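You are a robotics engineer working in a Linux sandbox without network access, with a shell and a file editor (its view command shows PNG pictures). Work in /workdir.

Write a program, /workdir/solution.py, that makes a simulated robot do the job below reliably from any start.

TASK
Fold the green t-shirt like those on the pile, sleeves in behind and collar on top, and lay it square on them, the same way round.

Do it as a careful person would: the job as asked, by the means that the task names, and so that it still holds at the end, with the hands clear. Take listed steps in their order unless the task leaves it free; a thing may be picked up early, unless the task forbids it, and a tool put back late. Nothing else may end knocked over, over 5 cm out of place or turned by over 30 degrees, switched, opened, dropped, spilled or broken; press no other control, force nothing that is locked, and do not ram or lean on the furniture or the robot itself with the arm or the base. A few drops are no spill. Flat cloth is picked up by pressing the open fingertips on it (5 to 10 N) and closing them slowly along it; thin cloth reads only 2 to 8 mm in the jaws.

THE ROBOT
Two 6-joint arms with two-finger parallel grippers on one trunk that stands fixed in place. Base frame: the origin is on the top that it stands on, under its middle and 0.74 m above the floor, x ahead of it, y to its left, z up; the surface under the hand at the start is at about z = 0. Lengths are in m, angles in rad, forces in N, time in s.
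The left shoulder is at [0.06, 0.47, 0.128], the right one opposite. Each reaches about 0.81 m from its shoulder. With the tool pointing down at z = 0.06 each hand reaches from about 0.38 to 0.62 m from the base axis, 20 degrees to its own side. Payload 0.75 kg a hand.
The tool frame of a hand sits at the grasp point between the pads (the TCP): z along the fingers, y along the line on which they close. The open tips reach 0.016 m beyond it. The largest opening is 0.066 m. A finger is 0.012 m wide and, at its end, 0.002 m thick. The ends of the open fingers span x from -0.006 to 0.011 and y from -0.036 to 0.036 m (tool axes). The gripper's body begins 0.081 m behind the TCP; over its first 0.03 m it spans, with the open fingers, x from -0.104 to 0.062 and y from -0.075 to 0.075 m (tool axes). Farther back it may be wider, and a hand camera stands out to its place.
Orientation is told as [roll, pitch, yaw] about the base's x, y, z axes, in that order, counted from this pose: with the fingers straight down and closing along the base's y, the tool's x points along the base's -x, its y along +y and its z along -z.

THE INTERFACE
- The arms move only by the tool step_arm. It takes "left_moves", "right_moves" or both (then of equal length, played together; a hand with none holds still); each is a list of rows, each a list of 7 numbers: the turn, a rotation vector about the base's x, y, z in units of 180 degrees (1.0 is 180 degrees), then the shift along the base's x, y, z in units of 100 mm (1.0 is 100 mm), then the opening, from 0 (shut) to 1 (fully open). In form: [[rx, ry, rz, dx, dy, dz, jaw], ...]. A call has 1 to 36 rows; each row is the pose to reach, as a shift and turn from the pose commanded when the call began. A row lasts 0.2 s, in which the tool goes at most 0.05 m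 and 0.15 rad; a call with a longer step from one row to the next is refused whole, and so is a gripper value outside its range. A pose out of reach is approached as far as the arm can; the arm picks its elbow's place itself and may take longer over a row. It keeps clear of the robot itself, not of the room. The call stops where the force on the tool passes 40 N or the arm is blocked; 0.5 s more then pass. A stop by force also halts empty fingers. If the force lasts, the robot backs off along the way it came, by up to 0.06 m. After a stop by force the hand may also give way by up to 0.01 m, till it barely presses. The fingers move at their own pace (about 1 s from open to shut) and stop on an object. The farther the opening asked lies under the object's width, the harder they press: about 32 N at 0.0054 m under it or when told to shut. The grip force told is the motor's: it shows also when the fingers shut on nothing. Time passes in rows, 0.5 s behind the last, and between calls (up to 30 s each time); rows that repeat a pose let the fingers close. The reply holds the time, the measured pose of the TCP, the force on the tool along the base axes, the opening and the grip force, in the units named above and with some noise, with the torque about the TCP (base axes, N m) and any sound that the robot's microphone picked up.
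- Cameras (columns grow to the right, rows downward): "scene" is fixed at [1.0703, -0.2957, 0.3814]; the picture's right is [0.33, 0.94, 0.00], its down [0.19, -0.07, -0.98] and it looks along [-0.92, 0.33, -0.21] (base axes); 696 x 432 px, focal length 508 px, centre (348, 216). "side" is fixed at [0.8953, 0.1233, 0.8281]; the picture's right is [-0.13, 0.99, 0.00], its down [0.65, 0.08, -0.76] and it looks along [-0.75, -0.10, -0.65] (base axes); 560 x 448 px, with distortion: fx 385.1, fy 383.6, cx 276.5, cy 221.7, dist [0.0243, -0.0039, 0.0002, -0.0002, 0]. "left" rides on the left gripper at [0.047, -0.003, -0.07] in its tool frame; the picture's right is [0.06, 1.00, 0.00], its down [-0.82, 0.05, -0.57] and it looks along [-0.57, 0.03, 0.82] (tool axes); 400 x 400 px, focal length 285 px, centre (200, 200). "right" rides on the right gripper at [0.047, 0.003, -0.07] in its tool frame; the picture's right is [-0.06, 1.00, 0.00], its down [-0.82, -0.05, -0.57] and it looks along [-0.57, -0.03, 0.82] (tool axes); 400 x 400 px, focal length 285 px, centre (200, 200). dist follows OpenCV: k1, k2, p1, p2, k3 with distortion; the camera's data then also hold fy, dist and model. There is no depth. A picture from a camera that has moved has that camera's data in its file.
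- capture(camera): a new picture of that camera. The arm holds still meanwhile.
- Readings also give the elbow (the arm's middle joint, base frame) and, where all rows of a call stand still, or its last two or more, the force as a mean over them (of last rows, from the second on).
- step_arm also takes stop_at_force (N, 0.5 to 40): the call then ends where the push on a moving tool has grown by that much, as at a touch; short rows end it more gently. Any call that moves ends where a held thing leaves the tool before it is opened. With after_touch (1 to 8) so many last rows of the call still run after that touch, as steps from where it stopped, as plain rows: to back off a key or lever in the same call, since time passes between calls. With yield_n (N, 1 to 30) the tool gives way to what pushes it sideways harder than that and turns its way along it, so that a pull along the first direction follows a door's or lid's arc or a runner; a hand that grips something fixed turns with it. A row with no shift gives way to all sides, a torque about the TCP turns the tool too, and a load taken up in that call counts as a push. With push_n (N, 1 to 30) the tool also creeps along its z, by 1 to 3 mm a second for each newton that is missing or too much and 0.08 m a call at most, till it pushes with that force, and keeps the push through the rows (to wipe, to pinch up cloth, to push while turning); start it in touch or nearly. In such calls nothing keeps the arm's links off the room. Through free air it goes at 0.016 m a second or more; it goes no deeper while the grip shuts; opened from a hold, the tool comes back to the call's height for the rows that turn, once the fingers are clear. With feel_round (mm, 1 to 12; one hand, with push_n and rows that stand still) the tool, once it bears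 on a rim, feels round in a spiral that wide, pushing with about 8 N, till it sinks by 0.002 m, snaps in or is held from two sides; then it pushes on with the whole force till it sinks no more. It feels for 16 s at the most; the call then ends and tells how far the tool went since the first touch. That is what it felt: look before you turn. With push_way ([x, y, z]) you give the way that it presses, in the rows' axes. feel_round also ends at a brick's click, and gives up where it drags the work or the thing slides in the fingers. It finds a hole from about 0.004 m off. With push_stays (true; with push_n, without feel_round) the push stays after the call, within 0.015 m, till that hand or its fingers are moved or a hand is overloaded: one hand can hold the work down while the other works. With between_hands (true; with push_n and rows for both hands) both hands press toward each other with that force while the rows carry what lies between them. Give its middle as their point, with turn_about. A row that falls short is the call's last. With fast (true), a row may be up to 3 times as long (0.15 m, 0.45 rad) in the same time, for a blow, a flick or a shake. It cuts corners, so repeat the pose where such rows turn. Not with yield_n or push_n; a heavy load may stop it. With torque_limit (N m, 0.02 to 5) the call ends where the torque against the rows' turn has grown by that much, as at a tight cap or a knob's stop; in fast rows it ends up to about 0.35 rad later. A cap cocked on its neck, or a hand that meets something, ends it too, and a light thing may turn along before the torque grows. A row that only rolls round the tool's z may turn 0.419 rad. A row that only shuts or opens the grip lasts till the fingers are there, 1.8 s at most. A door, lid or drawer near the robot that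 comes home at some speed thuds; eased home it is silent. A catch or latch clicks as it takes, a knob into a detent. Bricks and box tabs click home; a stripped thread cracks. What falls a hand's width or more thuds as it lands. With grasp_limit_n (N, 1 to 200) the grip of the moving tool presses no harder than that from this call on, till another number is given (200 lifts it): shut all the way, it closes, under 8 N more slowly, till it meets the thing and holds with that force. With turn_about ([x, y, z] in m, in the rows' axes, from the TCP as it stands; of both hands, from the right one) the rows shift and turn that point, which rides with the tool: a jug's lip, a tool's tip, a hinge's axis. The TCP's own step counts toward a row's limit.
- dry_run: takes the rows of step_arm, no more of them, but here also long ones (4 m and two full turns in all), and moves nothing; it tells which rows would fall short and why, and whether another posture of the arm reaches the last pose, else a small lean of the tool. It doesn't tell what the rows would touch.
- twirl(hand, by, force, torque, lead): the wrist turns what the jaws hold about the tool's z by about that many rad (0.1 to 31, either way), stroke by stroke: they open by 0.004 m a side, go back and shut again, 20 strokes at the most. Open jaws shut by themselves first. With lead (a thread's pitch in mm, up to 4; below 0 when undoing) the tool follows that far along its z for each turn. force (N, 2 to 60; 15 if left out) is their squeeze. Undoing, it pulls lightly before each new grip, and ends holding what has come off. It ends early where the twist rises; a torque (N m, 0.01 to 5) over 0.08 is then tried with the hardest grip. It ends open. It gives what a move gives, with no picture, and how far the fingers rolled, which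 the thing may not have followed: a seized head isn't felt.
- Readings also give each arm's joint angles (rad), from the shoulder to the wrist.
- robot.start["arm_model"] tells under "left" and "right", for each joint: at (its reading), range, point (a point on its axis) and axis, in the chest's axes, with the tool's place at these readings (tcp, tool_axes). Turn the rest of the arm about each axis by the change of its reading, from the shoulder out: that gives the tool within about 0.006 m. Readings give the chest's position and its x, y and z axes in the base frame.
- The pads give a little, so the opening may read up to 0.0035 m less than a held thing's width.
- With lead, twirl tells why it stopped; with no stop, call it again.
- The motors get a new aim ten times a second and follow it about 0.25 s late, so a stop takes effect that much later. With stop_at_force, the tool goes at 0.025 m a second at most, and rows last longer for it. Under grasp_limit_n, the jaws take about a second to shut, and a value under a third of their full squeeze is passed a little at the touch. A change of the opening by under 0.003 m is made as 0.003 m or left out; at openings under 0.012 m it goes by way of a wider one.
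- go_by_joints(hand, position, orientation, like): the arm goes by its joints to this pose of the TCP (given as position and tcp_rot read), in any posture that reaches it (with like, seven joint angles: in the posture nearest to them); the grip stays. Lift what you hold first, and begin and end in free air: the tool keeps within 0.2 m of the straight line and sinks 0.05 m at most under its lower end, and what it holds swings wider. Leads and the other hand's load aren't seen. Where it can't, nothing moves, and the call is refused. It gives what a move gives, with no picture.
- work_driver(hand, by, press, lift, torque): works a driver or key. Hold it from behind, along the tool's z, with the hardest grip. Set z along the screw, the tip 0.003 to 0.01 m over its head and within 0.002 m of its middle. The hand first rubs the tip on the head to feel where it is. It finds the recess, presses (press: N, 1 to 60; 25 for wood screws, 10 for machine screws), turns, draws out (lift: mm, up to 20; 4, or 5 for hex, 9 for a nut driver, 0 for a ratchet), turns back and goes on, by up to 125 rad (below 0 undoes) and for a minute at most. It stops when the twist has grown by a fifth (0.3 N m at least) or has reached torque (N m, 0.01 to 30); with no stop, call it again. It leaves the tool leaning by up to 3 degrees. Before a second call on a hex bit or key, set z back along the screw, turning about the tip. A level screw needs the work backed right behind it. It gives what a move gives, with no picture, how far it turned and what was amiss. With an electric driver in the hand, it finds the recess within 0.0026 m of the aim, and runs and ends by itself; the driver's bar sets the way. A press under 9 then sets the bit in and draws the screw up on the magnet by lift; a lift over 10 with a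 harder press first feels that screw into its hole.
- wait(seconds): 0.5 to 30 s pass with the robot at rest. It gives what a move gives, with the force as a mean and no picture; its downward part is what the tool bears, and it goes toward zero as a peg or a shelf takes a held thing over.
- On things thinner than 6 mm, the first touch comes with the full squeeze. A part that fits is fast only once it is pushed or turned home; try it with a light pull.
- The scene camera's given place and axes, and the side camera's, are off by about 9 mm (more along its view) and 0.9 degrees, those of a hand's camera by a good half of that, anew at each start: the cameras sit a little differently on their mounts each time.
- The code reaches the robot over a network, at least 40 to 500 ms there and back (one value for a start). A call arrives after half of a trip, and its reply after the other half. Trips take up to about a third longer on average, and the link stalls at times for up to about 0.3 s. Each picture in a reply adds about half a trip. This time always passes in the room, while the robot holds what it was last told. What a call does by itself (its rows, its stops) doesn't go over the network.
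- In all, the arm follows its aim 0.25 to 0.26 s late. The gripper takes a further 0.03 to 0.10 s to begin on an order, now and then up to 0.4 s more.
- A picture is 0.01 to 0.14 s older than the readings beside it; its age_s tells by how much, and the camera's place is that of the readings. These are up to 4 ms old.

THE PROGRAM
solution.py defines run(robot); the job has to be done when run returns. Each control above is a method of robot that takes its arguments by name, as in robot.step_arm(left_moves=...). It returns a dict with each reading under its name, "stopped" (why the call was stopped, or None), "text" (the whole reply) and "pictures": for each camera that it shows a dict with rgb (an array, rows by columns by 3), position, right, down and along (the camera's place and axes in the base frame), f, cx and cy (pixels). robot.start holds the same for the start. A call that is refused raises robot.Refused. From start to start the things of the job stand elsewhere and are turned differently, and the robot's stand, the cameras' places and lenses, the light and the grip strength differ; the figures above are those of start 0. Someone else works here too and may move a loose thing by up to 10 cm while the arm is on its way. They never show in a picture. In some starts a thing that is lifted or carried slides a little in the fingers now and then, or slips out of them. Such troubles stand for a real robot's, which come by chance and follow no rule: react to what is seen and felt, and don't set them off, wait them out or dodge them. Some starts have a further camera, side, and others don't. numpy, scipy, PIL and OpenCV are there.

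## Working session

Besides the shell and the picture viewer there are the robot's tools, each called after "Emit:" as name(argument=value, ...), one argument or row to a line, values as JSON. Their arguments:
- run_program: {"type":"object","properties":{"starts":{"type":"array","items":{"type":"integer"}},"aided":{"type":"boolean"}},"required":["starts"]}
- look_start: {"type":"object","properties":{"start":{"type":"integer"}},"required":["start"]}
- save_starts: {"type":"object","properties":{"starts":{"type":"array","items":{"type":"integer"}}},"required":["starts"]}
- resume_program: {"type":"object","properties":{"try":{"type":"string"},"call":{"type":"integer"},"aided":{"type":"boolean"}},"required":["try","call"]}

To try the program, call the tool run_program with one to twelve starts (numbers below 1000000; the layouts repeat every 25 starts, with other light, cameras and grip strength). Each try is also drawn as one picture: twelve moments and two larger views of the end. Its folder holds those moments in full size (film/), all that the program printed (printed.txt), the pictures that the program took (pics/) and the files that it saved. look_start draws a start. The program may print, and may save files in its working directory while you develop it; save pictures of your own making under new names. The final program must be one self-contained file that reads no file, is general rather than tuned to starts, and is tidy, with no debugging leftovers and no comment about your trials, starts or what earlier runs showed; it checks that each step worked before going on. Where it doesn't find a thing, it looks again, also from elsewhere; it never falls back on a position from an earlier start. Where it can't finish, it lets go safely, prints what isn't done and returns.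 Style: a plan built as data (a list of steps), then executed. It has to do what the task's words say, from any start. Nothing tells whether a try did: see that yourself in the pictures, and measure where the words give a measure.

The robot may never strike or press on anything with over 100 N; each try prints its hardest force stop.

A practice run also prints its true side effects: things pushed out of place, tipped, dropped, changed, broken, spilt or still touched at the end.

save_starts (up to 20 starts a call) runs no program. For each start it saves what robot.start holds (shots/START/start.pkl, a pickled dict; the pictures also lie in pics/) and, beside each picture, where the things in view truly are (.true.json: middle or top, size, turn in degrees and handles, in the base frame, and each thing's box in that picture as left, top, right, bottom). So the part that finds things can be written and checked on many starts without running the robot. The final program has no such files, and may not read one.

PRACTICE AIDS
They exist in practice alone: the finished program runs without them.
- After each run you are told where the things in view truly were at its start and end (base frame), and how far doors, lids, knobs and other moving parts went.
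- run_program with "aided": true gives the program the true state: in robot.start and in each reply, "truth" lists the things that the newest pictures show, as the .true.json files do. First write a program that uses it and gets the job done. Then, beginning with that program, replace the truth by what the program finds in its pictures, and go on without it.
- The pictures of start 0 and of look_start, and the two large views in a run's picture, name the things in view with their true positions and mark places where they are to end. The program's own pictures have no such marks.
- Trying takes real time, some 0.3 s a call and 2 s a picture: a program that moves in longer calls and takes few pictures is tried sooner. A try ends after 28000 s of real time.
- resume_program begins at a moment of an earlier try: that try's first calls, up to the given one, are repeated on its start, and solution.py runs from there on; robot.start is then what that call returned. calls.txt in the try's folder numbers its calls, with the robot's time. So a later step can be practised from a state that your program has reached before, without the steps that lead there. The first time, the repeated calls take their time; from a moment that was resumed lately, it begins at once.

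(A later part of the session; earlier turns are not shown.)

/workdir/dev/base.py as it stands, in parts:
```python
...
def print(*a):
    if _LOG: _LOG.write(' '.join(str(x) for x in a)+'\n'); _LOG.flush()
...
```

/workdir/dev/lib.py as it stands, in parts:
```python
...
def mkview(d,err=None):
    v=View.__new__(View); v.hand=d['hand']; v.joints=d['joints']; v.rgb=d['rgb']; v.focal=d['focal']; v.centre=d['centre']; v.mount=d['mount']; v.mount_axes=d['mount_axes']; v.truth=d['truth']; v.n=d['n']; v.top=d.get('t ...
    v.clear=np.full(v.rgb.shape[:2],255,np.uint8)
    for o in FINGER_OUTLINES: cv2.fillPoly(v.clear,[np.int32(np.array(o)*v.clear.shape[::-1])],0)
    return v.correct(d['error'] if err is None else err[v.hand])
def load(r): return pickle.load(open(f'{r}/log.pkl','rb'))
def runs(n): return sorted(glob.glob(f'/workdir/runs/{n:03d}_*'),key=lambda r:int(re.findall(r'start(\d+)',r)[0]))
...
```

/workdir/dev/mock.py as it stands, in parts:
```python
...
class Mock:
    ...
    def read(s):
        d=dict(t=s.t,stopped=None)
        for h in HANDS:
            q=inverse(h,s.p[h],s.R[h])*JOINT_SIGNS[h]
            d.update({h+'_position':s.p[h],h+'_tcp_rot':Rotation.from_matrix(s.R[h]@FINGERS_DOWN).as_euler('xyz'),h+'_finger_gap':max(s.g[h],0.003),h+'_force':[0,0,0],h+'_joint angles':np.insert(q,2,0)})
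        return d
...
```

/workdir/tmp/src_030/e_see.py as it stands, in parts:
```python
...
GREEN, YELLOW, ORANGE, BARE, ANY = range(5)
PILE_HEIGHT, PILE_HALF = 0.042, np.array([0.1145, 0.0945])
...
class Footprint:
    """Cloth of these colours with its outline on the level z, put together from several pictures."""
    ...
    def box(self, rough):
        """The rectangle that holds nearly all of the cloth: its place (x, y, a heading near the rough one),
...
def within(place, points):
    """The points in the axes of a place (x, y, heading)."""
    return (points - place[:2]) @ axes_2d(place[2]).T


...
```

```bash
cd /workdir; cat src/a_kin.py src/b_cam.py
```

```text
import heapq
import itertools
import math
import re
from collections import namedtuple

import cv2
import numpy as np
from scipy import ndimage
from scipy.interpolate import interp1d
from scipy.optimize import least_squares
from scipy.spatial.transform import Rotation

# ---------------------------------------------------------------- kinematics

HANDS = ("left", "right")
SIDE = {"left": 1.0, "right": -1.0}
SHOULDER = {h: np.array([0.06, 0.47 * SIDE[h], 0.128]) for h in HANDS}
JOINT_SIGNS = {"left": np.array([-1, 1, 1, -1, 1, -1]), "right": np.ones(6)}
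UPPER_ARM, ELBOW_SET, FOREARM, WRIST_TO_TCP = 0.3059, 0.1974, 0.3, 0.2
JOINT_LOW = np.array([-3.0, -1.75, 0.2, -2.9, 0.25, -2.97])
JOINT_HIGH = np.array([3.0, 1.19, 2.9, 2.9, 2.15, 2.97])
FINGERS_DOWN = np.diag([-1.0, 1.0, -1.0])
CAMERA_IN_TOOL, CAMERA_TILT = np.array([0.047, 0.0, -0.07]), 0.609
TIP, MAX_GAP, STRETCHED = 0.016, 0.066, 0.596


class Trouble(Exception):
    """A step did not work out."""


class Miss(Trouble):
    """A pinch caught nothing; the cloth still lies as it did."""


def turn(vector):
    return Rotation.from_rotvec(vector).as_matrix()


def turn_of(matrix):
    return Rotation.from_matrix(matrix).as_rotvec()


def rot_y(a):
    c, s = math.cos(a), math.sin(a)
    return np.array([[c, 0, s], [0, 1, 0], [-s, 0, c]])


def rot_z(a):
    c, s = math.cos(a), math.sin(a)
    return np.array([[c, -s, 0], [s, c, 0], [0, 0, 1]])


def wrap(a):
    return (a + math.pi) % (2 * math.pi) - math.pi


def norm(v):
    return float(np.linalg.norm(v))


def unit(v):
    return np.asarray(v, float) / max(norm(v), 1e-9)


def heading(v):
    return math.atan2(v[1], v[0])


def towards(a):
    return np.array([math.cos(a), math.sin(a)])


def left_of(v):
    return np.array([-v[1], v[0]])


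def axes_2d(angle):
    """Rows: the way of this heading, and the way to its left."""
    return np.array([towards(angle), left_of(towards(angle))])


def at(xy, z):
    return np.array([xy[0], xy[1], z])


def forward(hand, q):
    """Tool position and axes at these joint angles."""
    waist = rot_z(q[0])
    forearm = waist @ rot_y(q[1] + q[2])
    axes = forearm @ rot_z(q[3]) @ rot_y(q[4]) @ rot_z(q[5])
    elbow = SHOULDER[hand] + UPPER_ARM * (waist @ rot_y(q[1] + ELBOW_SET))[:, 2]
    return elbow + FOREARM * forearm[:, 2] + WRIST_TO_TCP * axes[:, 2], axes


def inverse(hand, position, axes):
    """Joint angles for a tool pose; the arm is taken as stretched where the pose is too far."""
    w = position - WRIST_TO_TCP * axes[:, 2] - SHOULDER[hand]
    d = np.clip(norm(w), 0.05, UPPER_ARM + FOREARM - 1e-6)
    lean = math.atan2(norm(w[:2]), w[2])
    upper = lean - math.acos((UPPER_ARM ** 2 + d * d - FOREARM ** 2) / (2 * UPPER_ARM * d))
    fore = lean + math.acos((FOREARM ** 2 + d * d - UPPER_ARM ** 2) / (2 * FOREARM * d))
    m = (rot_z(heading(w)) @ rot_y(fore)).T @ axes
    return np.array([heading(w), upper - ELBOW_SET, fore - upper + ELBOW_SET, math.atan2(m[1, 2], m[0, 2]),
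                     math.acos(np.clip(m[2, 2], -1, 1)), math.atan2(m[2, 1], -m[2, 0])])


def within_limits(q):
    return bool(np.all(q > JOINT_LOW) and np.all(q < JOINT_HIGH)) and q[2] > 0.55


def outward(hand, position):
    return heading(position[:2] - SHOULDER[hand][:2])


# A pose is one vector: the TCP's place, the lean of the fingers (the way that they point off
# the plumb line, in rad), the yaw (at 0 the jaws close along y) and the opening in m.
Z, LEAN, YAW, GAP = 2, slice(3, 5), 5, 6


def axes_of(pose):
    return turn([pose[4], -pose[3], 0.0]) @ rot_z(pose[YAW]) @ FINGERS_DOWN


def pose_of(hand, position, axes, gap):
    lean = unit(axes[:2, 2]) * math.acos(np.clip(-axes[2, 2], -1, 1))
    yaw = heading((turn([-lean[1], lean[0], 0.0]) @ axes @ FINGERS_DOWN)[:, 0])
    out = outward(hand, position)
    return np.r_[position, lean, out + wrap(yaw - out), gap]


def changed(pose, xy=None, z=None, gap=None):
    pose = pose.copy()
    for index, value in ((slice(0, 2), xy), (Z, z), (GAP, gap)):
        if value is not None:
            pose[index] = value
    return pose


def reachable(hand, pose):
    clear_of_base = norm(pose[:2] - SHOULDER[hand][:2]) > 0.19
    return clear_of_base and within_limits(inverse(hand, pose[:3], axes_of(pose)))


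def fitted(hand, pose):
    """The pose, with the fingers leaning away from the shoulder as much more as it takes to get there;
    where no lean is enough, it is drawn in toward the shoulder. The yaw is kept within the wrist's range."""
    pose = pose.copy()
    leans = pose[LEAN] + np.arange(0.0, 1.7, 0.01)[:, None] * towards(outward(hand, pose))
    angles = np.linalg.norm(leans, axis=1, keepdims=True)
    fingers = np.hstack([leans * np.sinc(angles / math.pi), -np.cos(angles)])
    for _ in range(60):
        wrists = pose[:3] - WRIST_TO_TCP * fingers - SHOULDER[hand]
        far, level = np.linalg.norm(wrists, axis=1), np.linalg.norm(wrists[:, :2], axis=1)
        fore = np.arctan2(level, wrists[:, 2]) + np.arccos(
            np.clip((FOREARM ** 2 + far ** 2 - UPPER_ARM ** 2) / (2 * FOREARM * far), -1, 1))
        bend = np.arccos(np.clip(np.sin(fore) * (wrists[:, :2] * fingers[:, :2]).sum(1) / level
                                 + np.cos(fore) * fingers[:, 2], -1, 1))
        good = (far < STRETCHED) & (bend < JOINT_HIGH[4])
        if good.any():
            pose[LEAN] = leans[good.argmax()]
            break
        pose[:3] -= 0.005 * unit(pose[:3] - SHOULDER[hand])
    plain = np.r_[pose[:YAW], outward(hand, pose), 0.0]
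    middle = plain[YAW] + inverse(hand, pose[:3], axes_of(plain))[5]
    pose[YAW] = np.clip(pose[YAW], middle - JOINT_HIGH[5], middle + JOINT_HIGH[5])
    return pose


def fingertips(tip, lean, yaw, gap=0.0):
    """The pose that has the middle between the fingertips at `tip`."""
    pose = np.r_[tip, lean, yaw, gap]
    pose[:3] -= TIP * axes_of(pose)[:, 2]
    return pose


def tip_of(pose):
    return pose[:3] + TIP * axes_of(pose)[:, 2]


def nearest_yaw(yaw, near):
    """The jaws look the same after half a turn."""
    return yaw + math.pi * round((near - yaw) / math.pi)


def looking(hand, camera, target, roll, tilt=CAMERA_TILT):
    """A pose that aims the hand's camera from there at the target, with the wrist near that roll; or None.
    A larger tilt puts the target lower in the picture, where the fingers are farther apart."""
    along = unit(at(target, 0.0) - camera)
    s, c = math.sin(tilt), math.cos(tilt)
    options = []
    for angle in np.radians(np.arange(0, 360, 6)):
        down = at(towards(angle), 0.0)
        down = unit(down - along * (along @ down))
        z, x = c * along - s * down, -s * along - c * down
        axes = np.column_stack([x, np.cross(z, x), z])
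        position = camera - axes @ CAMERA_IN_TOOL
        q = inverse(hand, position, axes)
        pose = pose_of(hand, position, axes, MAX_GAP)
        if within_limits(q) and abs(q[3]) < 1.4 and (pose[YAW] - outward(hand, position)) * q[5] < 1.0:
            options.append((abs(q[5] - roll), pose))
    return min(options, key=lambda option: option[0])[1] if options else None


# ------------------------------------------------- hand cameras, calibration

# How far an arm may be off: six joint zeros, then the camera mount's turn and shift.
ERROR_SCALE = np.array([0.02, 0.008, 0.008, 0.06, 0.025, 0.05, 0.008, 0.008, 0.008, 0.004, 0.004, 0.004])
# What the open fingers hide in a hand camera's picture, as shares of its size.
FINGER_OUTLINES = ([(0, 0.4), (0.27, 0.325), (0.3, 0.42), (0.13, 1), (0, 1)],
                   [(1, 0.4), (0.7, 0.32), (0.68, 0.42), (0.87, 1), (1, 1)])
# The bare top in a picture without a colour cast: logarithms of red over green, blue over green and brightness.
PLAIN_TOP = np.array([0.12, -0.25, 5.1])


class View:
    """A hand camera's picture and where it was taken from."""

    def __init__(self, hand, picture, joints):
        self.hand, self.joints, self.rgb = hand, joints, np.asarray(picture["rgb"])
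        self.focal, self.centre = picture["f"], np.array([picture["cx"], picture["cy"]]) - 0.5
        tool, tool_axes = forward(hand, joints)
        self.mount = tool_axes.T @ (np.asarray(picture["position"]) - tool)
        self.mount_axes = tool_axes.T @ np.column_stack([picture[k] for k in ("right", "down", "along")])
        self.clear = np.full(self.rgb.shape[:2], 255, np.uint8)
        for outline in FINGER_OUTLINES:
            cv2.fillPoly(self.clear, [np.int32(np.array(outline) * self.clear.shape[::-1])], 0)
        self.top = PLAIN_TOP
        self.correct(np.zeros(12))

    def correct(self, error):
        tool, tool_axes = forward(self.hand, self.joints + error[:6])
        self.position = tool + tool_axes @ (self.mount + error[9:])
        self.axes = tool_axes @ turn(error[6:9]) @ self.mount_axes
        return self

    def project(self, points):
        local = (points - self.position) @ self.axes
        depth = local[..., 2:]
        return np.where(depth > 0.02, self.centre + self.focal * local[..., :2] / np.maximum(depth, 0.02), -99.0)

    def rays(self, pixels):
        """Directions of these pixels in the camera's own axes."""
        d = np.column_stack([(pixels - self.centre) / self.focal, np.ones(len(pixels))])
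        return d / np.linalg.norm(d, axis=1, keepdims=True)


class Grid:
    """A raster on a level plane, seen from above: x grows to the right, y with the row."""

    def __init__(self, low, high, cell):
        self.low, self.cell = np.array(low, float), cell
        self.xy = np.stack(np.meshgrid(np.arange(low[0], high[0], cell), np.arange(low[1], high[1], cell)), -1)
        self.shape = self.xy.shape[:2]

    def points(self, z):
        return np.dstack([self.xy, np.full(self.shape, z)])

    def metres(self, pixels):
        return self.low + np.asarray(pixels, float) * self.cell

    def pixels(self, xy):
        return (np.asarray(xy) - self.low) / self.cell

    def warp(self, view, z):
        """The picture laid on the plane at height z, and where it shows anything of it."""
        uv = view.project(self.points(z)).astype(np.float32)
        return (cv2.remap(view.rgb, uv, None, cv2.INTER_LINEAR, borderMode=cv2.BORDER_REPLICATE),
                cv2.remap(view.clear, uv, None, cv2.INTER_NEAREST) > 0)


def landmarks(view, grid, z=0.03):
    """Upright SIFT features of the picture as seen from above: places, rays and descriptors."""
    rgb, seen = grid.warp(view, z)
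    seen &= np.linalg.norm(grid.points(z) - view.position, axis=-1) < 0.85
    grey = np.uint8(255 * (cv2.cvtColor(rgb, cv2.COLOR_RGB2GRAY) / 255) ** 0.7)
    grey = cv2.GaussianBlur(grey, (0, 0), 1.0)
    sift = cv2.SIFT_create(nfeatures=900, contrastThreshold=0.018)
    found = sift.detect(grey, cv2.erode(np.uint8(seen), np.ones((9, 9), np.uint8)))
    found = list({(round(k.pt[0]), round(k.pt[1])): k for k in found if k.size > 3.5}.values())
    if len(found) < 6:
        return None
    for k in found:
        k.angle = 0
    found, described = sift.compute(grey, found)
    xy = grid.metres([k.pt for k in found])
    rays = view.rays(view.project(np.column_stack([xy, np.full(len(xy), z)])))
    return xy, rays, np.sqrt(described / (described.sum(1, keepdims=True) + 1e-6))


def pair_up(first, second):
    """Rays to the features that two pictures share."""
    (xy1, rays1, words1), (xy2, rays2, words2) = first, second
    cost = np.sqrt(np.maximum(0, 2 - 2 * words1 @ words2.T))
    cost[np.linalg.norm(xy1[:, None] - xy2[None], axis=-1) > 0.17] = 2
    best, own = cost.argmin(1), np.arange(len(xy1))
    two = np.partition(cost, 1, axis=1)
    good = (two[:, 0] < 0.75 * two[:, 1]) & (two[:, 0] < 0.42) & (cost.argmin(0)[best] == own)
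    a, b = own[good], best[good]
    if len(a) >= 6:
        affine, agree = cv2.estimateAffine2D(xy1[a] * 1000, xy2[b] * 1000, ransacReprojThreshold=9)
        if affine is not None and agree.sum() >= 6:
            return np.hstack([rays1[a], rays2[b]])[agree[:, 0] > 0]
    return np.zeros((0, 6))


def calibrate(views):
    """Each arm's errors, from making the rays to shared features meet; also how many rays do meet per arm."""
    grid = Grid((-0.15, -0.72), (0.8, 0.72), 0.0014)
    marks = [landmarks(view, grid) for view in views]
    pairs = [(i, j, *rays) for i, j in itertools.combinations(range(len(views)), 2)
             if marks[i] and marks[j] for rays in pair_up(marks[i], marks[j])]
    if len(pairs) < 30:
        return {hand: np.zeros(12) for hand in HANDS}, 0
    pairs = np.array(pairs)
    first, second = pairs[:, 0].astype(int), pairs[:, 1].astype(int)

    def errors(x):
        return dict(zip(HANDS, x.reshape(2, 12) * ERROR_SCALE))

    def misses(x):
        error = errors(x)
        axes = np.array([view.correct(error[view.hand]).axes for view in views])
        places = np.array([view.position for view in views])
        a = np.einsum("nij,nj->ni", axes[first], pairs[:, 2:5])
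        b = np.einsum("nij,nj->ni", axes[second], pairs[:, 5:8])
        base = places[second] - places[first]
        scale = np.sqrt((np.cross(base, a) ** 2).sum(1) + (np.cross(base, b) ** 2).sum(1)) + 1e-6
        return (base * np.cross(a, b)).sum(1) / scale * views[0].focal

    def softened(x, pixels):
        miss = misses(x)
        return np.r_[np.sign(miss) * pixels * np.sqrt(np.log1p((miss / pixels) ** 2)), 2.0 * x]

    x = np.zeros(24)
    for pixels in (8.0, 3.0, 1.0):
        x = least_squares(softened, x, args=(pixels,), diff_step=None, ftol=1e-4, max_nfev=30).x
    met = np.abs(misses(x)) < 1.5
    hands = np.array([view.hand for view in views])
    return errors(x), min(int((met & ((hands[first] == h) | (hands[second] == h))).sum()) for h in HANDS)
```

```bash
cd /workdir; for s in $(seq 175 186); do echo "== $s"; grep "CREASE\|^PARCEL" runs/030_start$s/log.txt | cut -c1-200 | sed 's/np.float64//g; s/\(0\.[0-9][0-9][0-9]\)[0-9]*/\1/g'; done | head -120
```

```text
== 175
CREASE gaps 0.003 0.003 width 0.301 spin 0.04 {'left': (0.0), 'right': (0.0)}
CREASE gaps 0.006 0.006 width 0.154 spin 1.48 {'left': (0.15), 'right': (0.35)}
PARCEL L 0.224 [ 0.601 -0.107 -1.561] box (array([ 0.578,  0.005, -1.518]), array([0.112, 0.078]), (0.012)) edges [0.055 0.077 0.057 0.105] bee [-0.153  0.   ] lower [0.044 0.0
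PARCEL L 0.223 [ 0.597 -0.106 -1.584] box (array([ 0.577,  0.005, -1.54 ]), array([0.112, 0.078]), (0.011)) edges [0.058 0.076 0.055 0.106] bee [-0.152  0.   ] lower [0.028 0.0
CREASE gaps 0.004 0.005 width 0.170 spin -1.53 {'left': (0.15), 'right': (0.35)}
PARCEL L 0.223 [ 0.22   0.029 -2.988] box (array([ 0.331,  0.042, -3.014]), array([0.112, 0.093]), (0.005)) edges [0.084 0.06  0.103 0.092] bee [-0.16  0.  ] lower [-0.029  0.
PARCEL L 0.222 [ 0.219  0.036 -3.012] box (array([ 0.33 ,  0.046, -3.065]), array([0.111, 0.095]), (0.011)) edges [0.09  0.094 0.107 0.09 ] bee [-0.156 -0.   ] lower [-0.053  
== 176
CREASE gaps 0.002 0.004 width 0.287 spin -0.03 {'left': (0.0), 'right': (0.0)}
CREASE gaps 0.006 0.004 width 0.158 spin 1.49 {'left': (0.15), 'right': (0.35)}
CREASE gaps 0.006 0.004 width 0.134 spin 1.50 {'left': (0.179), 'right': (0.379)}
PARCEL L 0.218 [ 0.578 -0.115 -1.634] box (array([ 0.577, -0.005, -1.617]), array([0.109, 0.086]), (0.007)) edges [0.075 0.058 0.073 0.099] bee [-0.152  0.   ] lower [0.017 0.
PARCEL L 0.220 [ 0.578 -0.119 -1.629] box (array([ 0.577, -0.008, -1.585]), array([0.11 , 0.085]), (0.008)) edges [0.073 0.057 0.074 0.099] bee [-0.153 -0.   ] lower [0.04  0.
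CREASE gaps 0.007 0.004 width 0.140 spin -1.51 {'left': (0.168), 'right': (0.368)}
PARCEL L 0.208 [ 0.242  0.023 -3.016] box (array([ 0.345,  0.032, -3.051]), array([0.104, 0.092]), (0.007)) edges [0.092 0.053 0.098 0.091] bee [-0.147  0.   ] lower [-0.036 
PARCEL L 0.213 [ 0.236  0.021 -2.999] box (array([ 0.342,  0.033, -3.016]), array([0.107, 0.091]), (0.007)) edges [0.091 0.087 0.097 0.09 ] bee [-0.153  0.   ] lower [-0.024  
== 177
CREASE gaps 0.004 0.004 width 0.276 spin -0.01 {'left': (0.0), 'right': (0.0)}
CREASE gaps 0.006 0.004 width 0.154 spin 1.65 {'left': (0.15), 'right': (0.35)}
PARCEL L 0.207 [0.604 0.109 1.565] box (array([0.582, 0.006, 1.574]), array([0.104, 0.081]), (0.010)) edges [0.1   0.058 0.104 0.058] bee [-0.134  0.   ] lower [0.005 0.001]
PARCEL L 0.208 [0.605 0.11  1.555] box (array([0.581, 0.006, 1.555]), array([0.104, 0.081]), (0.012)) edges [0.097 0.057 0.103 0.058] bee [-0.135 -0.   ] lower [-0.002  0.002]
CREASE gaps 0.005 0.003 width 0.159 spin -1.68 {'left': (0.15), 'right': (0.35)}
PARCEL L 0.206 [ 0.426 -0.007 -0.079] box (array([ 0.323, -0.002, -0.079]), array([0.102, 0.1  ]), (0.012)) edges [0.093 0.108 0.098 0.099] bee [-0.139  0.   ] lower [-0.02   0
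PARCEL L 0.206 [ 0.426 -0.008 -0.078] box (array([ 0.323, -0.001, -0.086]), array([0.103, 0.103]), (0.009)) edges [0.107 0.11  0.099 0.1  ] bee [-0.139 -0.   ] lower [-0.008  
== 178
CREASE gaps 0.004 0.003 width 0.283 spin 0.10 {'left': (0.0), 'right': (0.0)}
CREASE gaps 0.004 0.004 width 0.156 spin 1.51 {'left': (0.15), 'right': (0.35)}
CREASE gaps 0.004 0.005 width 0.132 spin 1.51 {'left': (0.191), 'right': (0.391)}
PARCEL L 0.218 [ 0.612 -0.106 -1.457] box (array([ 0.58 ,  0.   , -1.457]), array([0.109, 0.086]), (0.011)) edges [0.059 0.072 0.073 0.111] bee [-0.139  0.   ] lower [-0.     
PARCEL L 0.217 [ 0.612 -0.106 -1.452] box (array([ 0.579, -0.   , -1.461]), array([0.109, 0.087]), (0.011)) edges [0.059 0.072 0.073 0.11 ] bee [-0.138 -0.   ] lower [-0.007  0
CREASE gaps 0.002 0.004 width 0.135 spin -1.69 {'left': (0.179), 'right': (0.379)}
PARCEL L 0.216 [ 0.257  0.025 -3.037] box (array([ 0.365,  0.039, -3.098]), array([0.108, 0.093]), (0.011)) edges [0.083 0.03  0.096 0.097] bee [-0.14  0.  ] lower [-0.037  0.
CREASE gaps 0.002 0.003 width 0.123 spin -0.05 {'left': (0.237), 'right': (0.437)}
PARCEL L 0.216 [ 0.239  0.023 -2.942] box (array([ 0.347,  0.033, -2.995]), array([0.109, 0.094]), (0.009)) edges [0.092 0.028 0.116 0.081] bee [-0.148 -0.   ] lower [-0.02   0
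PARCEL L 0.217 [ 0.237  0.03  -2.977] box (array([ 0.345,  0.039, -3.038]), array([0.109, 0.098]), (0.008)) edges [0.097 0.098 0.114 0.079] bee [-0.146  0.   ] lower [-0.05   
== 179
CREASE gaps 0.004 0.003 width 0.293 spin 0.04 {'left': (0.0), 'right': (0.0)}
CREASE gaps 0.004 0.005 width 0.157 spin 1.46 {'left': (0.15), 'right': (0.35)}
PARCEL L 0.224 [ 0.596 -0.119 -1.59 ] box (array([ 0.581, -0.007, -1.529]), array([0.112, 0.082]), (0.013)) edges [0.065 0.075 0.061 0.108] bee [-0.149 -0.   ] lower [0.068 0.
PARCEL L 0.221 [ 0.591 -0.118 -1.616] box (array([ 0.58 , -0.007, -1.572]), array([0.11 , 0.083]), (0.012)) edges [0.067 0.072 0.061 0.108] bee [-0.147  0.   ] lower [0.048 0.
CREASE gaps 0.006 0.004 width 0.163 spin -1.56 {'left': (0.15), 'right': (0.35)}
PARCEL L 0.215 [ 0.225  0.032 -3.134] box (array([ 0.332,  0.036, -3.143]), array([0.107, 0.093]), (0.010)) edges [0.086 0.05  0.093 0.103] bee [-0.148  0.   ] lower [-0.003  0
PARCEL L 0.212 [ 0.227  0.032 -3.127] box (array([ 0.333,  0.036, -3.144]), array([0.106, 0.093]), (0.010)) edges [0.089 0.095 0.091 0.101] bee [-0.145  0.   ] lower [-0.01   
== 180
CREASE gaps 0.003 0.003 width 0.293 spin 0.06 {'left': (0.0), 'right': (0.0)}
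CREASE gaps 0.006 0.004 width 0.156 spin 1.50 {'left': (0.15), 'right': (0.35)}
CREASE gaps 0.006 0.006 width 0.133 spin 1.52 {'left': (0.175), 'right': (0.375)}
PARCEL L 0.220 [ 0.593 -0.11  -1.579] box (array([ 0.58 , -0.   , -1.492]), array([0.11 , 0.081]), (0.009)) edges [0.07  0.07  0.063 0.105] bee [-0.123  0.   ] lower [0.083 0.
PARCEL L 0.217 [ 0.591 -0.111 -1.597] box (array([ 0.578, -0.002, -1.527]), array([0.108, 0.082]), (0.008)) edges [0.075 0.068 0.063 0.106] bee [-0.123  0.   ] lower [0.06  0.
CREASE gaps 0.006 0.005 width 0.145 spin -1.68 {'left': (0.15), 'right': (0.35)}
PARCEL L 0.224 [0.23  0.032 3.12 ] box (array([0.34, 0.03, 3.12]), array([0.113, 0.093]), (0.013)) edges [0.085 0.036 0.094 0.098] bee [-0.138 -0.   ] lower [-0.028  0.002]
PARCEL L 0.226 [0.228 0.038 3.099] box (array([0.341, 0.035, 3.055]), array([0.113, 0.094]), (0.008)) edges [0.088 0.099 0.096 0.101] bee [-0.14  0.  ] lower [-0.04   0.002]
== 181
CREASE gaps 0.004 0.004 width 0.295 spin 0.01 {'left': (0.0), 'right': (0.0)}
CREASE gaps 0.004 0.006 width 0.144 spin -1.68 {'left': (0.470), 'right': (0.470)}
PARCEL L 0.211 [ 0.593 -0.105 -1.617] box (array([ 0.574,  0.002, -1.608]), array([0.105, 0.079]), (0.014)) edges [0.053 0.073 0.055 0.109] bee [-0.141  0.   ] lower [0.011 0.
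PARCEL L 0.213 [ 0.591 -0.11  -1.614] box (array([ 0.572, -0.003, -1.597]), array([0.107, 0.079]), (0.014)) edges [0.053 0.071 0.056 0.109] bee [-0.143 -0.   ] lower [0.017 0.
CREASE gaps 0.008 0.005 width 0.157 spin -1.53 {'left': (0.15), 'right': (0.35)}
PARCEL L 0.213 [ 0.226  0.013 -2.99 ] box (array([ 0.331,  0.031, -3.025]), array([0.107, 0.091]), (0.011)) edges [0.072 0.066 0.097 0.096] bee [-0.144 -0.   ] lower [-0.027  
PARCEL L 0.211 [ 0.226  0.017 -2.983] box (array([ 0.329,  0.037, -3.088]), array([0.106, 0.089]), (0.011)) edges [0.072 0.099 0.099 0.089] bee [-0.14  0.  ] lower [-0.082  0.
== 182
CREASE gaps 0.004 0.003 width 0.293 spin 0.05 {'left': (0.0), 'right': (0.0)}
CREASE gaps 0.006 0.006 width 0.146 spin -1.53 {'left': (0.470), 'right': (0.37)}
PARCEL L 0.222 [0.598 0.108 1.49 ] box (array([ 0.579, -0.002,  1.482]), array([0.111, 0.083]), (0.014)) edges [0.088 0.07  0.098 0.074] bee [-0.142 -0.   ] lower [-0.007  0.0
PARCEL L 0.222 [0.598 0.108 1.487] box (array([ 0.579, -0.002,  1.479]), array([0.111, 0.084]), (0.013)) edges [0.086 0.069 0.097 0.075] bee [-0.142 -0.   ] lower [-0.013  0.0
CREASE gaps 0.005 0.002 width 0.158 spin -1.44 {'left': (0.470), 'right': (0.470)}
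PARCEL L 0.225 [ 0.445  0.018 -0.026] box (array([ 0.333,  0.014, -0.035]), array([0.113, 0.088]), (0.011)) edges [0.083 0.095 0.081 0.091] bee [-0.148  0.   ] lower [0.011 0.
PARCEL L 0.223 [ 0.443  0.019 -0.02 ] box (array([ 0.332,  0.018, -0.002]), array([0.111, 0.091]), (0.010)) edges [0.092 0.094 0.086 0.091] bee [-0.148  0.   ] lower [0.017 0.
== 183
CREASE gaps 0.003 0.003 width 0.293 spin -0.11 {'left': (0.0), 'right': (0.0)}
CREASE gaps 0.006 0.005 width 0.150 spin -1.60 {'left': (0.470), 'right': (0.470)}
PARCEL L 0.208 [ 0.602 -0.103 -1.566] box (array([ 0.58 ,  0.001, -1.566]), array([0.104, 0.084]), (0.008)) edges [0.062 0.096 0.061 0.111] bee [-0.139  0.   ] lower [-0.005  
PARCEL L 0.210 [ 0.603 -0.104 -1.555] box (array([ 0.58 ,  0.   , -1.546]), array([0.105, 0.084]), (0.009)) edges [0.062 0.097 0.059 0.111] bee [-0.139 -0.   ] lower [0.002 0.
CREASE gaps 0.005 0.005 width 0.157 spin -1.72 {'left': (0.15), 'right': (0.35)}
PARCEL L 0.212 [0.232 0.042 3.101] box (array([0.338, 0.036, 3.057]), array([0.106, 0.095]), (0.006)) edges [0.087 0.029 0.103 0.093] bee [-0.142  0.   ] lower [-0.047  0.004]
PARCEL L 0.213 [0.23  0.041 3.102] box (array([0.337, 0.039, 3.041]), array([0.107, 0.096]), (0.011)) edges [0.085 0.111 0.102 0.093] bee [-0.143 -0.   ] lower [-0.052  0.003]
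== 184
CREASE gaps 0.004 0.004 width 0.284 spin 0.01 {'left': (0.0), 'right': (0.0)}
CREASE gaps 0.004 0.005 width 0.148 spin 1.45 {'left': (0.15), 'right': (0.35)}
PARCEL L 0.218 [ 0.58  -0.112 -1.651] box (array([ 0.578, -0.002, -1.607]), array([0.109, 0.086]), (0.012)) edges [0.073 0.063 0.074 0.106] bee [-0.15  0.  ] lower [0.044 0.002
PARCEL L 0.217 [ 0.578 -0.113 -1.658] box (array([ 0.577, -0.003, -1.623]), array([0.109, 0.086]), (0.010)) edges [0.074 0.063 0.075 0.105] bee [-0.151  0.   ] lower [0.033 0.0
CREASE gaps 0.007 0.004 width 0.159 spin -1.60 {'left': (0.15), 'right': (0.35)}
PARCEL L 0.210 [ 0.227  0.017 -3.129] box (array([ 0.332,  0.021, -3.138]), array([0.105, 0.088]), (0.007)) edges [0.08  0.05  0.088 0.096] bee [-0.15 -0.  ] lower [-0.008  0
PARCEL L 0.209 [0.228 0.022 3.139] box (array([0.333, 0.023, 3.131]), array([0.104, 0.089]), (0.006)) edges [0.083 0.091 0.089 0.097] bee [-0.149 -0.   ] lower [-0.011  0.002]
== 185
CREASE gaps 0.004 0.004 width 0.300 spin -0.10 {'left': (0.0), 'right': (0.0)}
CREASE gaps 0.004 0.006 width 0.152 spin 1.52 {'left': (0.15), 'right': (0.35)}
PARCEL L 0.220 [ 0.602 -0.108 -1.486] box (array([ 0.578,  0.001, -1.451]), array([0.11 , 0.089]), (0.013)) edges [0.074 0.076 0.072 0.109] bee [-0.154 -0.   ] lower [0.036 0.0
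PARCEL L 0.220 [ 0.601 -0.108 -1.493] box (array([ 0.578,  0.001, -1.449]), array([0.11 , 0.089]), (0.013)) edges [0.075 0.075 0.072 0.111] bee [-0.153  0.   ] lower [0.045 0.
CREASE gaps 0.003 0.005 width 0.162 spin -1.63 {'left': (0.15), 'right': (0.35)}
PARCEL L 0.215 [ 0.233  0.023 -3.034] box (array([ 0.34 ,  0.033, -3.051]), array([0.107, 0.093]), (0.010)) edges [0.086 0.049 0.097 0.093] bee [-0.153  0.   ] lower [-0.023  
PARCEL L 0.212 [ 0.232  0.033 -3.066] box (array([ 0.338,  0.038, -3.11 ]), array([0.106, 0.094]), (0.008)) edges [0.091 0.097 0.102 0.09 ] bee [-0.149  0.   ] lower [-0.04   
== 186
CREASE gaps 0.003 0.003 width 0.295 spin 0.12 {'left': (0.0), 'right': (0.0)}
CREASE gaps 0.004 0.006 width 0.151 spin -1.61 {'left': (0.470), 'right': (0.470)}
PARCEL L 0.216 [ 0.601 -0.109 -1.58 ] box (array([ 0.587, -0.001, -1.554]), array([0.108, 0.085]), (0.014)) edges [0.068 0.09  0.069 0.107] bee [-0.146 -0.   ] lower [0.022 0.
PARCEL L 0.214 [ 0.599 -0.109 -1.586] box (array([ 0.585, -0.002, -1.568]), array([0.107, 0.086]), (0.012)) edges [0.07  0.09  0.07  0.106] bee [-0.145 -0.   ] lower [0.02  0.
CREASE gaps 0.003 0.005 width 0.165 spin -1.59 {'left': (0.15), 'right': (0.35)}
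PARCEL L 0.215 [ 0.226  0.035 -3.111] box (array([ 0.334,  0.035, -3.137]), array([0.108, 0.093]), (0.010)) edges [0.091 0.048 0.101 0.092] bee [-0.148 -0.   ] lower [-0.028  
PARCEL L 0.217 [ 0.222  0.045 -3.135] box (array([ 0.331,  0.041, -3.196]), array([0.109, 0.094]), (0.009)) edges [0.093 0.093 0.104 0.088] bee [-0.148 -0.   ] lower [-0.054  
```

```bash
cd /workdir; cat shots/0/pics/*scene.true.json 2>/dev/null | head -c 1800; echo; ls shots/0 shots/0/pics; grep -h "TRUTH\|SLABS" runs/030_start177/log.txt | tail -4 | cut -c1-600; sed -n 1,60p dev/harness.py
```

```text
{"time_s": 0.0, "things": [{"name": "green t-shirt", "centre": [0.274, -0.116, 0.029], "corners": [[0.207, -0.012, 0.007], [0.172, -0.169, 0.018], [0.304, -0.222, 0.01], [0.37, -0.098, 0.011]], "top_z": 0.091, "own_corners": [[0.322, -0.105, 0.001], [0.274, -0.103, 0.001], [0.22, -0.038, 0.002], [0.294, -0.217, 0.005]], "lies_open": 0.22, "neck": [0.223, -0.139, 0.002], "box": [233, 290, 353, 369]}, {"name": "folded t-shirt", "centre": [0.307, 0.483, 0.031], "size": [0.189, 0.229, 0.021], "yaw": 91.0, "tilt": 0, "foot_top_z": [0.021, 0.042], "box": [523, 275, 663, 320]}, {"name": "folded t-shirt", "centre": [0.309, 0.48, 0.01], "size": [0.189, 0.229, 0.021], "yaw": 89.0, "tilt": 0, "foot_top_z": [-0.002, 0.022], "box": [522, 290, 662, 333]}]}
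shots/0:
pics
start.pkl

shots/0/pics:
000_left.json
000_left.png
000_left.true.json
000_right.json
000_right.png
000_right.true.json
000_scene.json
000_scene.png
000_scene.true.json
000_side.json
000_side.png
000_side.true.json
   SLABS [([0.317, -0.232, 0.031], -98.0), ([0.315, -0.235, 0.01], -97.0)]
   SLABS [([0.313, -0.383, 0.031], -94.0), ([0.312, -0.384, 0.01], -93.0)]
   TRUTH [[0.411, -0.332, 0.043], [0.384, -0.403, 0.043], [0.344, -0.376, 0.043], [0.312, -0.401, 0.055]] [0.414, -0.377, 0.046] 0.3 0.091
   SLABS [([0.313, -0.383, 0.031], -94.0), ([0.312, -0.384, 0.01], -93.0)]

import time as _time, pickle as _pickle, builtins as _b, os as _os
np.set_printoptions(precision=3,suppress=True,linewidth=220)
_LOG=open('log.txt','w'); _W0=_time.time(); REC=[]
ST=int(re.findall(r'start(\d+)',_os.getcwd())[0]) if '_start' in _os.getcwd() else 0
def print(*a):
    _LOG.write(' '.join(str(x) for x in a)+'\n'); _LOG.flush()
class Spy:
    def __init__(s,robot):
        global SPY
        SPY=s; s._r=robot; s.start=robot.start; s.Refused=robot.Refused; s.n=0; s.rig=None; s.truth=robot.start.get('truth')
    def __getattr__(s,name):
        def call(**k):
            res=getattr(s._r,name)(**k); s.n+=1
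            if res.get('truth'): s.truth=res['truth']
            e={a:b for a,b in res.items() if a not in('text','pictures')}; e.update(call=name,n=s.n,args={a:b for a,b in k.items() if 'moves' not in a}); REC.append(e)
            if name!='capture':
                hs=[h for h in HANDS if h+'_moves' in k]
                print(f"  #{s.n} [{_time.time()-_W0:.0f}s t={res.get('t')}] rows={len(k[hs[0]+'_moves']) if hs else ''} {e['args']}",*[f"| {h[0]} {res[h+'_position']} F{res[h+'_force']} gap {res[h+'_finger_gap']}" for h in hs])
                extra=[l[:150] for l in res.get('text','').split('\n') if l and not l.startswith(('t:','left_','right_','chest','stops so far','left joints','right joints'))]
                if extra: print('      TEXT',extra)
            return res
        return call
    def shirt(s):
        t=[x for x in (s.truth or []) if 'green' in x['name']]
        return t[0] if t else None
def tru():
    t=SPY.shirt()
    if t: print('   TRUTH',t['own_corners'],t['neck'],t['lies_open'],t['top_z'])
def slabs(): print('   SLABS',[(x['centre'],x.get('yaw')) for x in SPY.truth or [] if 'folded' in x['name']])
VIEWS=[]; TAG=['']
_look=Rig.look
def _spy_look(self,hand):
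    v=_look(self,hand); VIEWS.append(dict(n=self.robot.n,hand=hand,joints=v.joints,rgb=v.rgb,focal=v.focal,centre=v.centre,mount=v.mount,mount_axes=v.mount_axes,error=self.error[hand].copy(),top=v.top,truth=self.robot.truth,tag=TAG[0])); return v
Rig.look=_spy_look
_play=Rig.play
def _spy_play(self,rows,loaded=False,**o):
    r=_play(self,rows,loaded,**o)
    if r: print('      ENDED',r)
    REC[-1]['aim']={h:rows[h][-1] for h in rows}; REC[-1]['where']={h:self.where(h) for h in HANDS}
    print('       off(mm)',*[f"{h[0]} {((self.where(h)-rows[h][-1])[:3]*1000).round(0)} aim {rows[h][-1]}" for h in rows])
    return r
Rig.play=_spy_play
def dump(**k): _pickle.dump(dict(rec=REC,views=VIEWS,**k),open('log.pkl','wb'))
def traced(name,after=None,tag=True):
    f=globals()[name]
    def g(*a,**k):
        print('>>',name,*[x for x in a if isinstance(x,(np.ndarray,float,int,str)) and np.size(x)<8])
        if tag: TAG[0]=name
        try: r=f(*a,**k)
        except Trouble as e:
            print('!!',name,repr(e)); raise
        if after: after(r,*a)
        return r
    globals()[name]=g
```

```bash
cd /workdir; cat > dev/t53.py <<'EOF'
exec(open('/workdir/dev/lib.py').read())
import glob
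for f in sorted(glob.glob(f'/workdir/runs/{sys.argv[1]}_start*/log.pkl')):
    d=load(f[:-8]); last=None
    for e in d['rec']:
        t=e.get('truth')
        if t and any('green' in x['name'] for x in t) and sum('folded' in x['name'] for x in t)>=1: last=t
    g=[x for x in last if 'green' in x['name']][0]; p=max([x for x in last if 'folded' in x['name']],key=lambda x:x['centre'][2])
    place=np.r_[p['centre'][:2],np.radians(p['yaw']+90)]
    c=within(place,np.array(g['corners'])[:,:2])*1000
    print(f.split('/')[-2],'centre',(within(place,np.array(g['centre'][:2]))*1000).round(0),'corners',c.round(0).tolist(),'z',[x[2] for x in g['corners']],'neck',(within(place,np.array(g['neck'][:2]))*1000).round(0),'top',g['top_z'],g['lies_open'])
EOF
python dev/t53.py 030
```

```text
030_start175 centre [-18.  -1.] corners [[-112.0, -96.0], [95.0, -92.0], [82.0, 82.0], [-126.0, 83.0]] z [0.054, 0.05, 0.063, 0.064] neck [106.   7.] top 0.077 0.29
030_start176 centre [-22.  11.] corners [[-115.0, -90.0], [83.0, -72.0], [79.0, 95.0], [-124.0, 92.0]] z [0.052, 0.049, 0.053, 0.057] neck [97. 26.] top 0.078 0.28
030_start177 centre [-9. -5.] corners [[-97.0, -99.0], [102.0, -95.0], [92.0, 101.0], [-113.0, 83.0]] z [0.075, 0.05, 0.044, 0.054] neck [100.  13.] top 0.091 0.3
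030_start178 centre [-17.   7.] corners [[-107.0, -77.0], [99.0, -92.0], [84.0, 96.0], [-128.0, 89.0]] z [0.054, 0.049, 0.049, 0.06] neck [106.  -2.] top 0.076 0.29
030_start179 centre [-16.   8.] corners [[85.0, -84.0], [96.0, 93.0], [-109.0, 94.0], [-116.0, -87.0]] z [0.052, 0.056, 0.065, 0.047] neck [99.  5.] top 0.079 0.28
030_start180 centre [-18.  13.] corners [[95.0, -88.0], [103.0, 98.0], [-118.0, 102.0], [-113.0, -88.0]] z [0.049, 0.044, 0.056, 0.055] neck [112.  10.] top 0.072 0.31
030_start181 centre [-13.  -3.] corners [[-97.0, -96.0], [96.0, -88.0], [116.0, 66.0], [-115.0, 95.0]] z [0.047, 0.048, 0.058, 0.056] neck [109.  10.] top 0.073 0.27
030_start182 centre [-18.  -8.] corners [[97.0, -94.0], [84.0, 91.0], [-118.0, 81.0], [-126.0, -79.0]] z [0.04, 0.046, 0.046, 0.066] neck [103.   3.] top 0.074 0.29
030_start183 centre [-18.  12.] corners [[88.0, -89.0], [88.0, 100.0], [-121.0, 109.0], [-111.0, -79.0]] z [0.052, 0.051, 0.044, 0.048] neck [100.  20.] top 0.072 0.29
030_start184 centre [-18.  13.] corners [[-104.0, -88.0], [81.0, -74.0], [98.0, 88.0], [-115.0, 96.0]] z [0.047, 0.05, 0.055, 0.061] neck [97. 25.] top 0.079 0.26
030_start185 centre [-19.  11.] corners [[-107.0, -83.0], [92.0, -81.0], [86.0, 97.0], [-110.0, 104.0]] z [0.056, 0.051, 0.052, 0.066] neck [98.  8.] top 0.077 0.28
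030_start186 centre [-15.  -0.] corners [[-112.0, -89.0], [92.0, -94.0], [96.0, 81.0], [-112.0, 91.0]] z [0.061, 0.05, 0.053, 0.059] neck [107.  -4.] top 0.079 0.29
```

```bash
cd /workdir; cat dev/ev.py; cat dev/lib.py | head -40
```

```text
exec(open('/workdir/dev/lib.py').read())
# last stack survey and last picture of each start; args: run size starts
r,size=int(sys.argv[1]),int(sys.argv[2]); ims=[]
for s in sys.argv[3:]:
    D=load(f'/workdir/runs/{r:03d}_start{s}'); V=D['views']; k=[k for k,v in enumerate(V) if v['tag']=='stack'][-1]
    for vs in (V[k-1:k+1],V[-1:]):
        W=[mkview(v) for v in vs]; f=Footprint(W,0.058); G=Grid(f.centre-0.16,f.centre+0.16,0.16/250); im,_=ortho(W,G,0.058,truth=False)
        for t in vs[-1]['truth'] or []:
            if 'folded' in t['name'] and t['centre'][2]>0.02: cv2.polylines(im,[np.int32(G.pixels(rect(*t['centre'][:2],t['yaw'])))],True,(255,0,0),1)
        t=[x for x in vs[-1]['truth'] or [] if 'green' in x['name']]
        im=show(im); cv2.putText(im,f"{s}:{vs[-1]['n']} z {t[0]['top_z'] if t else ''}",(5,28),0,1.0,(0,0,255),2); ims.append(im)
mont(ims,'/workdir/tmp/a.jpg',size,1800//size)
import pickle,glob,sys,json,re,os
for f in sorted(glob.glob('/workdir/src/[a-y]_*.py')): exec(open(f).read())
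sys.path.insert(0,'/workdir/dev'); from mont import mont
np.set_printoptions(precision=3,suppress=True,linewidth=220)
def mkview(d,err=None):
    v=View.__new__(View); v.hand=d['hand']; v.joints=d['joints']; v.rgb=d['rgb']; v.focal=d['focal']; v.centre=d['centre']; v.mount=d['mount']; v.mount_axes=d['mount_axes']; v.truth=d['truth']; v.n=d['n']; v.top=d.get('top',PLAIN_TOP)
    v.clear=np.full(v.rgb.shape[:2],255,np.uint8)
    for o in FINGER_OUTLINES: cv2.fillPoly(v.clear,[np.int32(np.array(o)*v.clear.shape[::-1])],0)
    return v.correct(d['error'] if err is None else err[v.hand])
def load(r): return pickle.load(open(f'{r}/log.pkl','rb'))
def runs(n): return sorted(glob.glob(f'/workdir/runs/{n:03d}_*'),key=lambda r:int(re.findall(r'start(\d+)',r)[0]))
def stno(r): return int(re.findall(r'start(\d+)',r)[0])
PILES={0:(0.307,0.483,91),1:(0.307,0.483,91),2:(0.293,-0.383,-89),3:(0.307,0.483,91),4:(0.407,0.483,91),5:(0.407,0.483,91),6:(0.559,0.407,46),7:(0.343,-0.433,-89),9:(0.559,0.407,46),11:(0.407,0.483,91),13:(0.549,-0.417,-44),15:(0.549,-0.417,-44),22:(0.549,-0.417,-44),24:(0.559,0.407,46)}
def rect(x,y,a,w=0.189,l=0.229):
    return np.array([[-w,-l],[w,-l],[w,l],[-w,l]])/2@rot_z(math.radians(a))[:2,:2].T+[x,y]
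def ortho(V,G=None,z=0.005,truth=True,flip=True):
    G=G or Grid((0.0,-0.42),(0.76,0.42),0.0015)
    acc=np.zeros(G.shape+(3,)); w=np.zeros(G.shape)
    for v in V:
        c,s=G.warp(v,z); d=cv2.distanceTransform(np.uint8(s),cv2.DIST_L2,3).clip(0,60)**4
        d=d*np.where(c.max(-1)<25,0.01,1)
        acc+=c*d[...,None]; w+=d
    im=(acc/np.maximum(w,1e-9)[...,None]).astype(np.uint8)[...,::-1].copy()
    t=[x for x in (V[-1].truth or []) if 'green' in x['name']]
    if t and truth:
        for k,p in enumerate(t[0]['own_corners']+[t[0]['neck']]):
            cv2.circle(im,np.int32(G.pixels(p[:2])),4,[(255,0,0),(255,128,0),(0,0,255),(255,0,255),(0,255,255)][k],-1)
    return im,G
def show(im): return cv2.rotate(im[::-1],cv2.ROTATE_90_COUNTERCLOCKWISE).copy()  # x up, y left

def views_of(D):
    V=[mkview(v) for v in D['views']]
    top={h:top_tones([v for v in V[:28] if v.hand==h]) for h in HANDS}
    for v in V: v.top=top[v.hand]
    return V
```

```bash
cd /workdir; cat > dev/t54.py <<'EOF'
exec(open('/workdir/dev/lib.py').read())
for n in (28,29,30):
  for r in runs(n):
    txt=open(r+'/log.txt').read()
    if 'not done' in txt: continue
    D=load(r); v=mkview(D['views'][-1]); 
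    seen=re.findall(r'SEEN \[([^\]]*)\]',txt)[-1]; place=np.array(seen.split(),float)
    both=Footprint([v],PILE_HEIGHT+0.016,(GREEN,ORANGE)); g=Footprint([v],PILE_HEIGHT+0.016)
    if not g.found: print(r,'none'); continue
    pb,hb,sb=both.box(place[2]); pg,hg,sg=g.box(place[2])
    print(r[-12:],both.whole,'share %.3f'%(g.area/both.area),'both',((hb-PILE_HALF)*2000).round(0),'green',((hg-PILE_HALF)*2000).round(0),'stick %.0f'%(sg*1000),'bee',(within(pb,g.emblem.mean(0))*1000).round(0),'fill %.2f'%(g.area/4/hg.prod()))
EOF
python dev/t54.py
```

```text
028_start129 True share 1.000 both [-11.  -3.] green [-11.  -3.] stick 9 bee [-35.   4.] fill 0.97
028_start130 True share 1.000 both [-17.  -5.] green [-17.  -5.] stick 8 bee [-32.   3.] fill 1.00
028_start131 True share 0.949 both [0. 0.] green [-13.   5.] stick 10 bee [-42.  -9.] fill 0.95
028_start145 True share 1.000 both [ 2. -8.] green [ 2. -8.] stick 11 bee [-40.  17.] fill 0.95
028_start148 True share 0.999 both [-10.  -5.] green [-11.  -5.] stick 8 bee [-45.  -0.] fill 0.98
028_start149 True share 1.000 both [-5.  2.] green [-5.  2.] stick 10 bee [-40.  -6.] fill 0.99
028_start157 True share 0.955 both [-6. -6.] green [-19.  -5.] stick 11 bee [-41.   7.] fill 0.99
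028_start158 True share 1.000 both [ 2. -0.] green [ 2. -0.] stick 10 bee [-27.   4.] fill 0.98
028_start162 True share 1.000 both [-14.  -5.] green [-14.  -5.] stick 9 bee [-37.  -1.] fill 0.99
029_start163 True share 0.994 both [-14.  -4.] green [-16.  -4.] stick 8 bee [-41.   9.] fill 0.99
029_start165 True share 1.000 both [ 4. -9.] green [ 4. -9.] stick 11 bee [-29.  -7.] fill 0.98
029_start166 True share 1.000 both [7. 5.] green [7. 5.] stick 11 bee [-29.   1.] fill 0.96
029_start169 True share 0.996 both [-22.   3.] green [-23.   3.] stick 11 bee [-37.   6.] fill 0.99
029_start171 True share 1.000 both [-8. 11.] green [-8. 11.] stick 11 bee [-38.   0.] fill 0.98
029_start172 True share 1.000 both [-14.   9.] green [-14.   9.] stick 8 bee [-29.   4.] fill 0.98
029_start173 True share 1.000 both [-4.  0.] green [-3. -0.] stick 12 bee [-33.   2.] fill 0.98
030_start175 True share 1.000 both [-7. -3.] green [-7. -3.] stick 10 bee [-43.  -7.] fill 0.98
030_start176 True share 0.985 both [-12.  -6.] green [-13.  -7.] stick 6 bee [-46.  -2.] fill 0.99
030_start177 True share 0.999 both [-19.  13.] green [-19.  13.] stick 11 bee [-37.   2.] fill 0.99
030_start178 True share 1.000 both [-7.  2.] green [-7.  2.] stick 10 bee [-37.  -9.] fill 0.98
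030_start179 True share 1.000 both [-13.  -4.] green [-13.  -4.] stick 11 bee [-39.   4.] fill 0.99
030_start180 True share 1.000 both [ 0. -2.] green [ 0. -2.] stick 10 bee [-28.   4.] fill 1.00
030_start181 True share 0.990 both [-13.  -6.] green [-14.  -5.] stick 8 bee [-38.  -0.] fill 0.96
030_start182 True share 1.000 both [-2. -8.] green [-2. -8.] stick 12 bee [-36.   4.] fill 0.99
030_start183 True share 0.998 both [-15.   3.] green [-14.   2.] stick 13 bee [-37.   2.] fill 0.98
030_start184 True share 0.960 both [-18. -10.] green [-19. -16.] stick 7 bee [-46.   5.] fill 0.99
030_start185 True share 1.000 both [-15.  -2.] green [-15.  -2.] stick 10 bee [-43.  -3.] fill 1.00
030_start186 True share 1.000 both [-13.  -4.] green [-13.  -4.] stick 9 bee [-39.  -5.] fill 0.99
```

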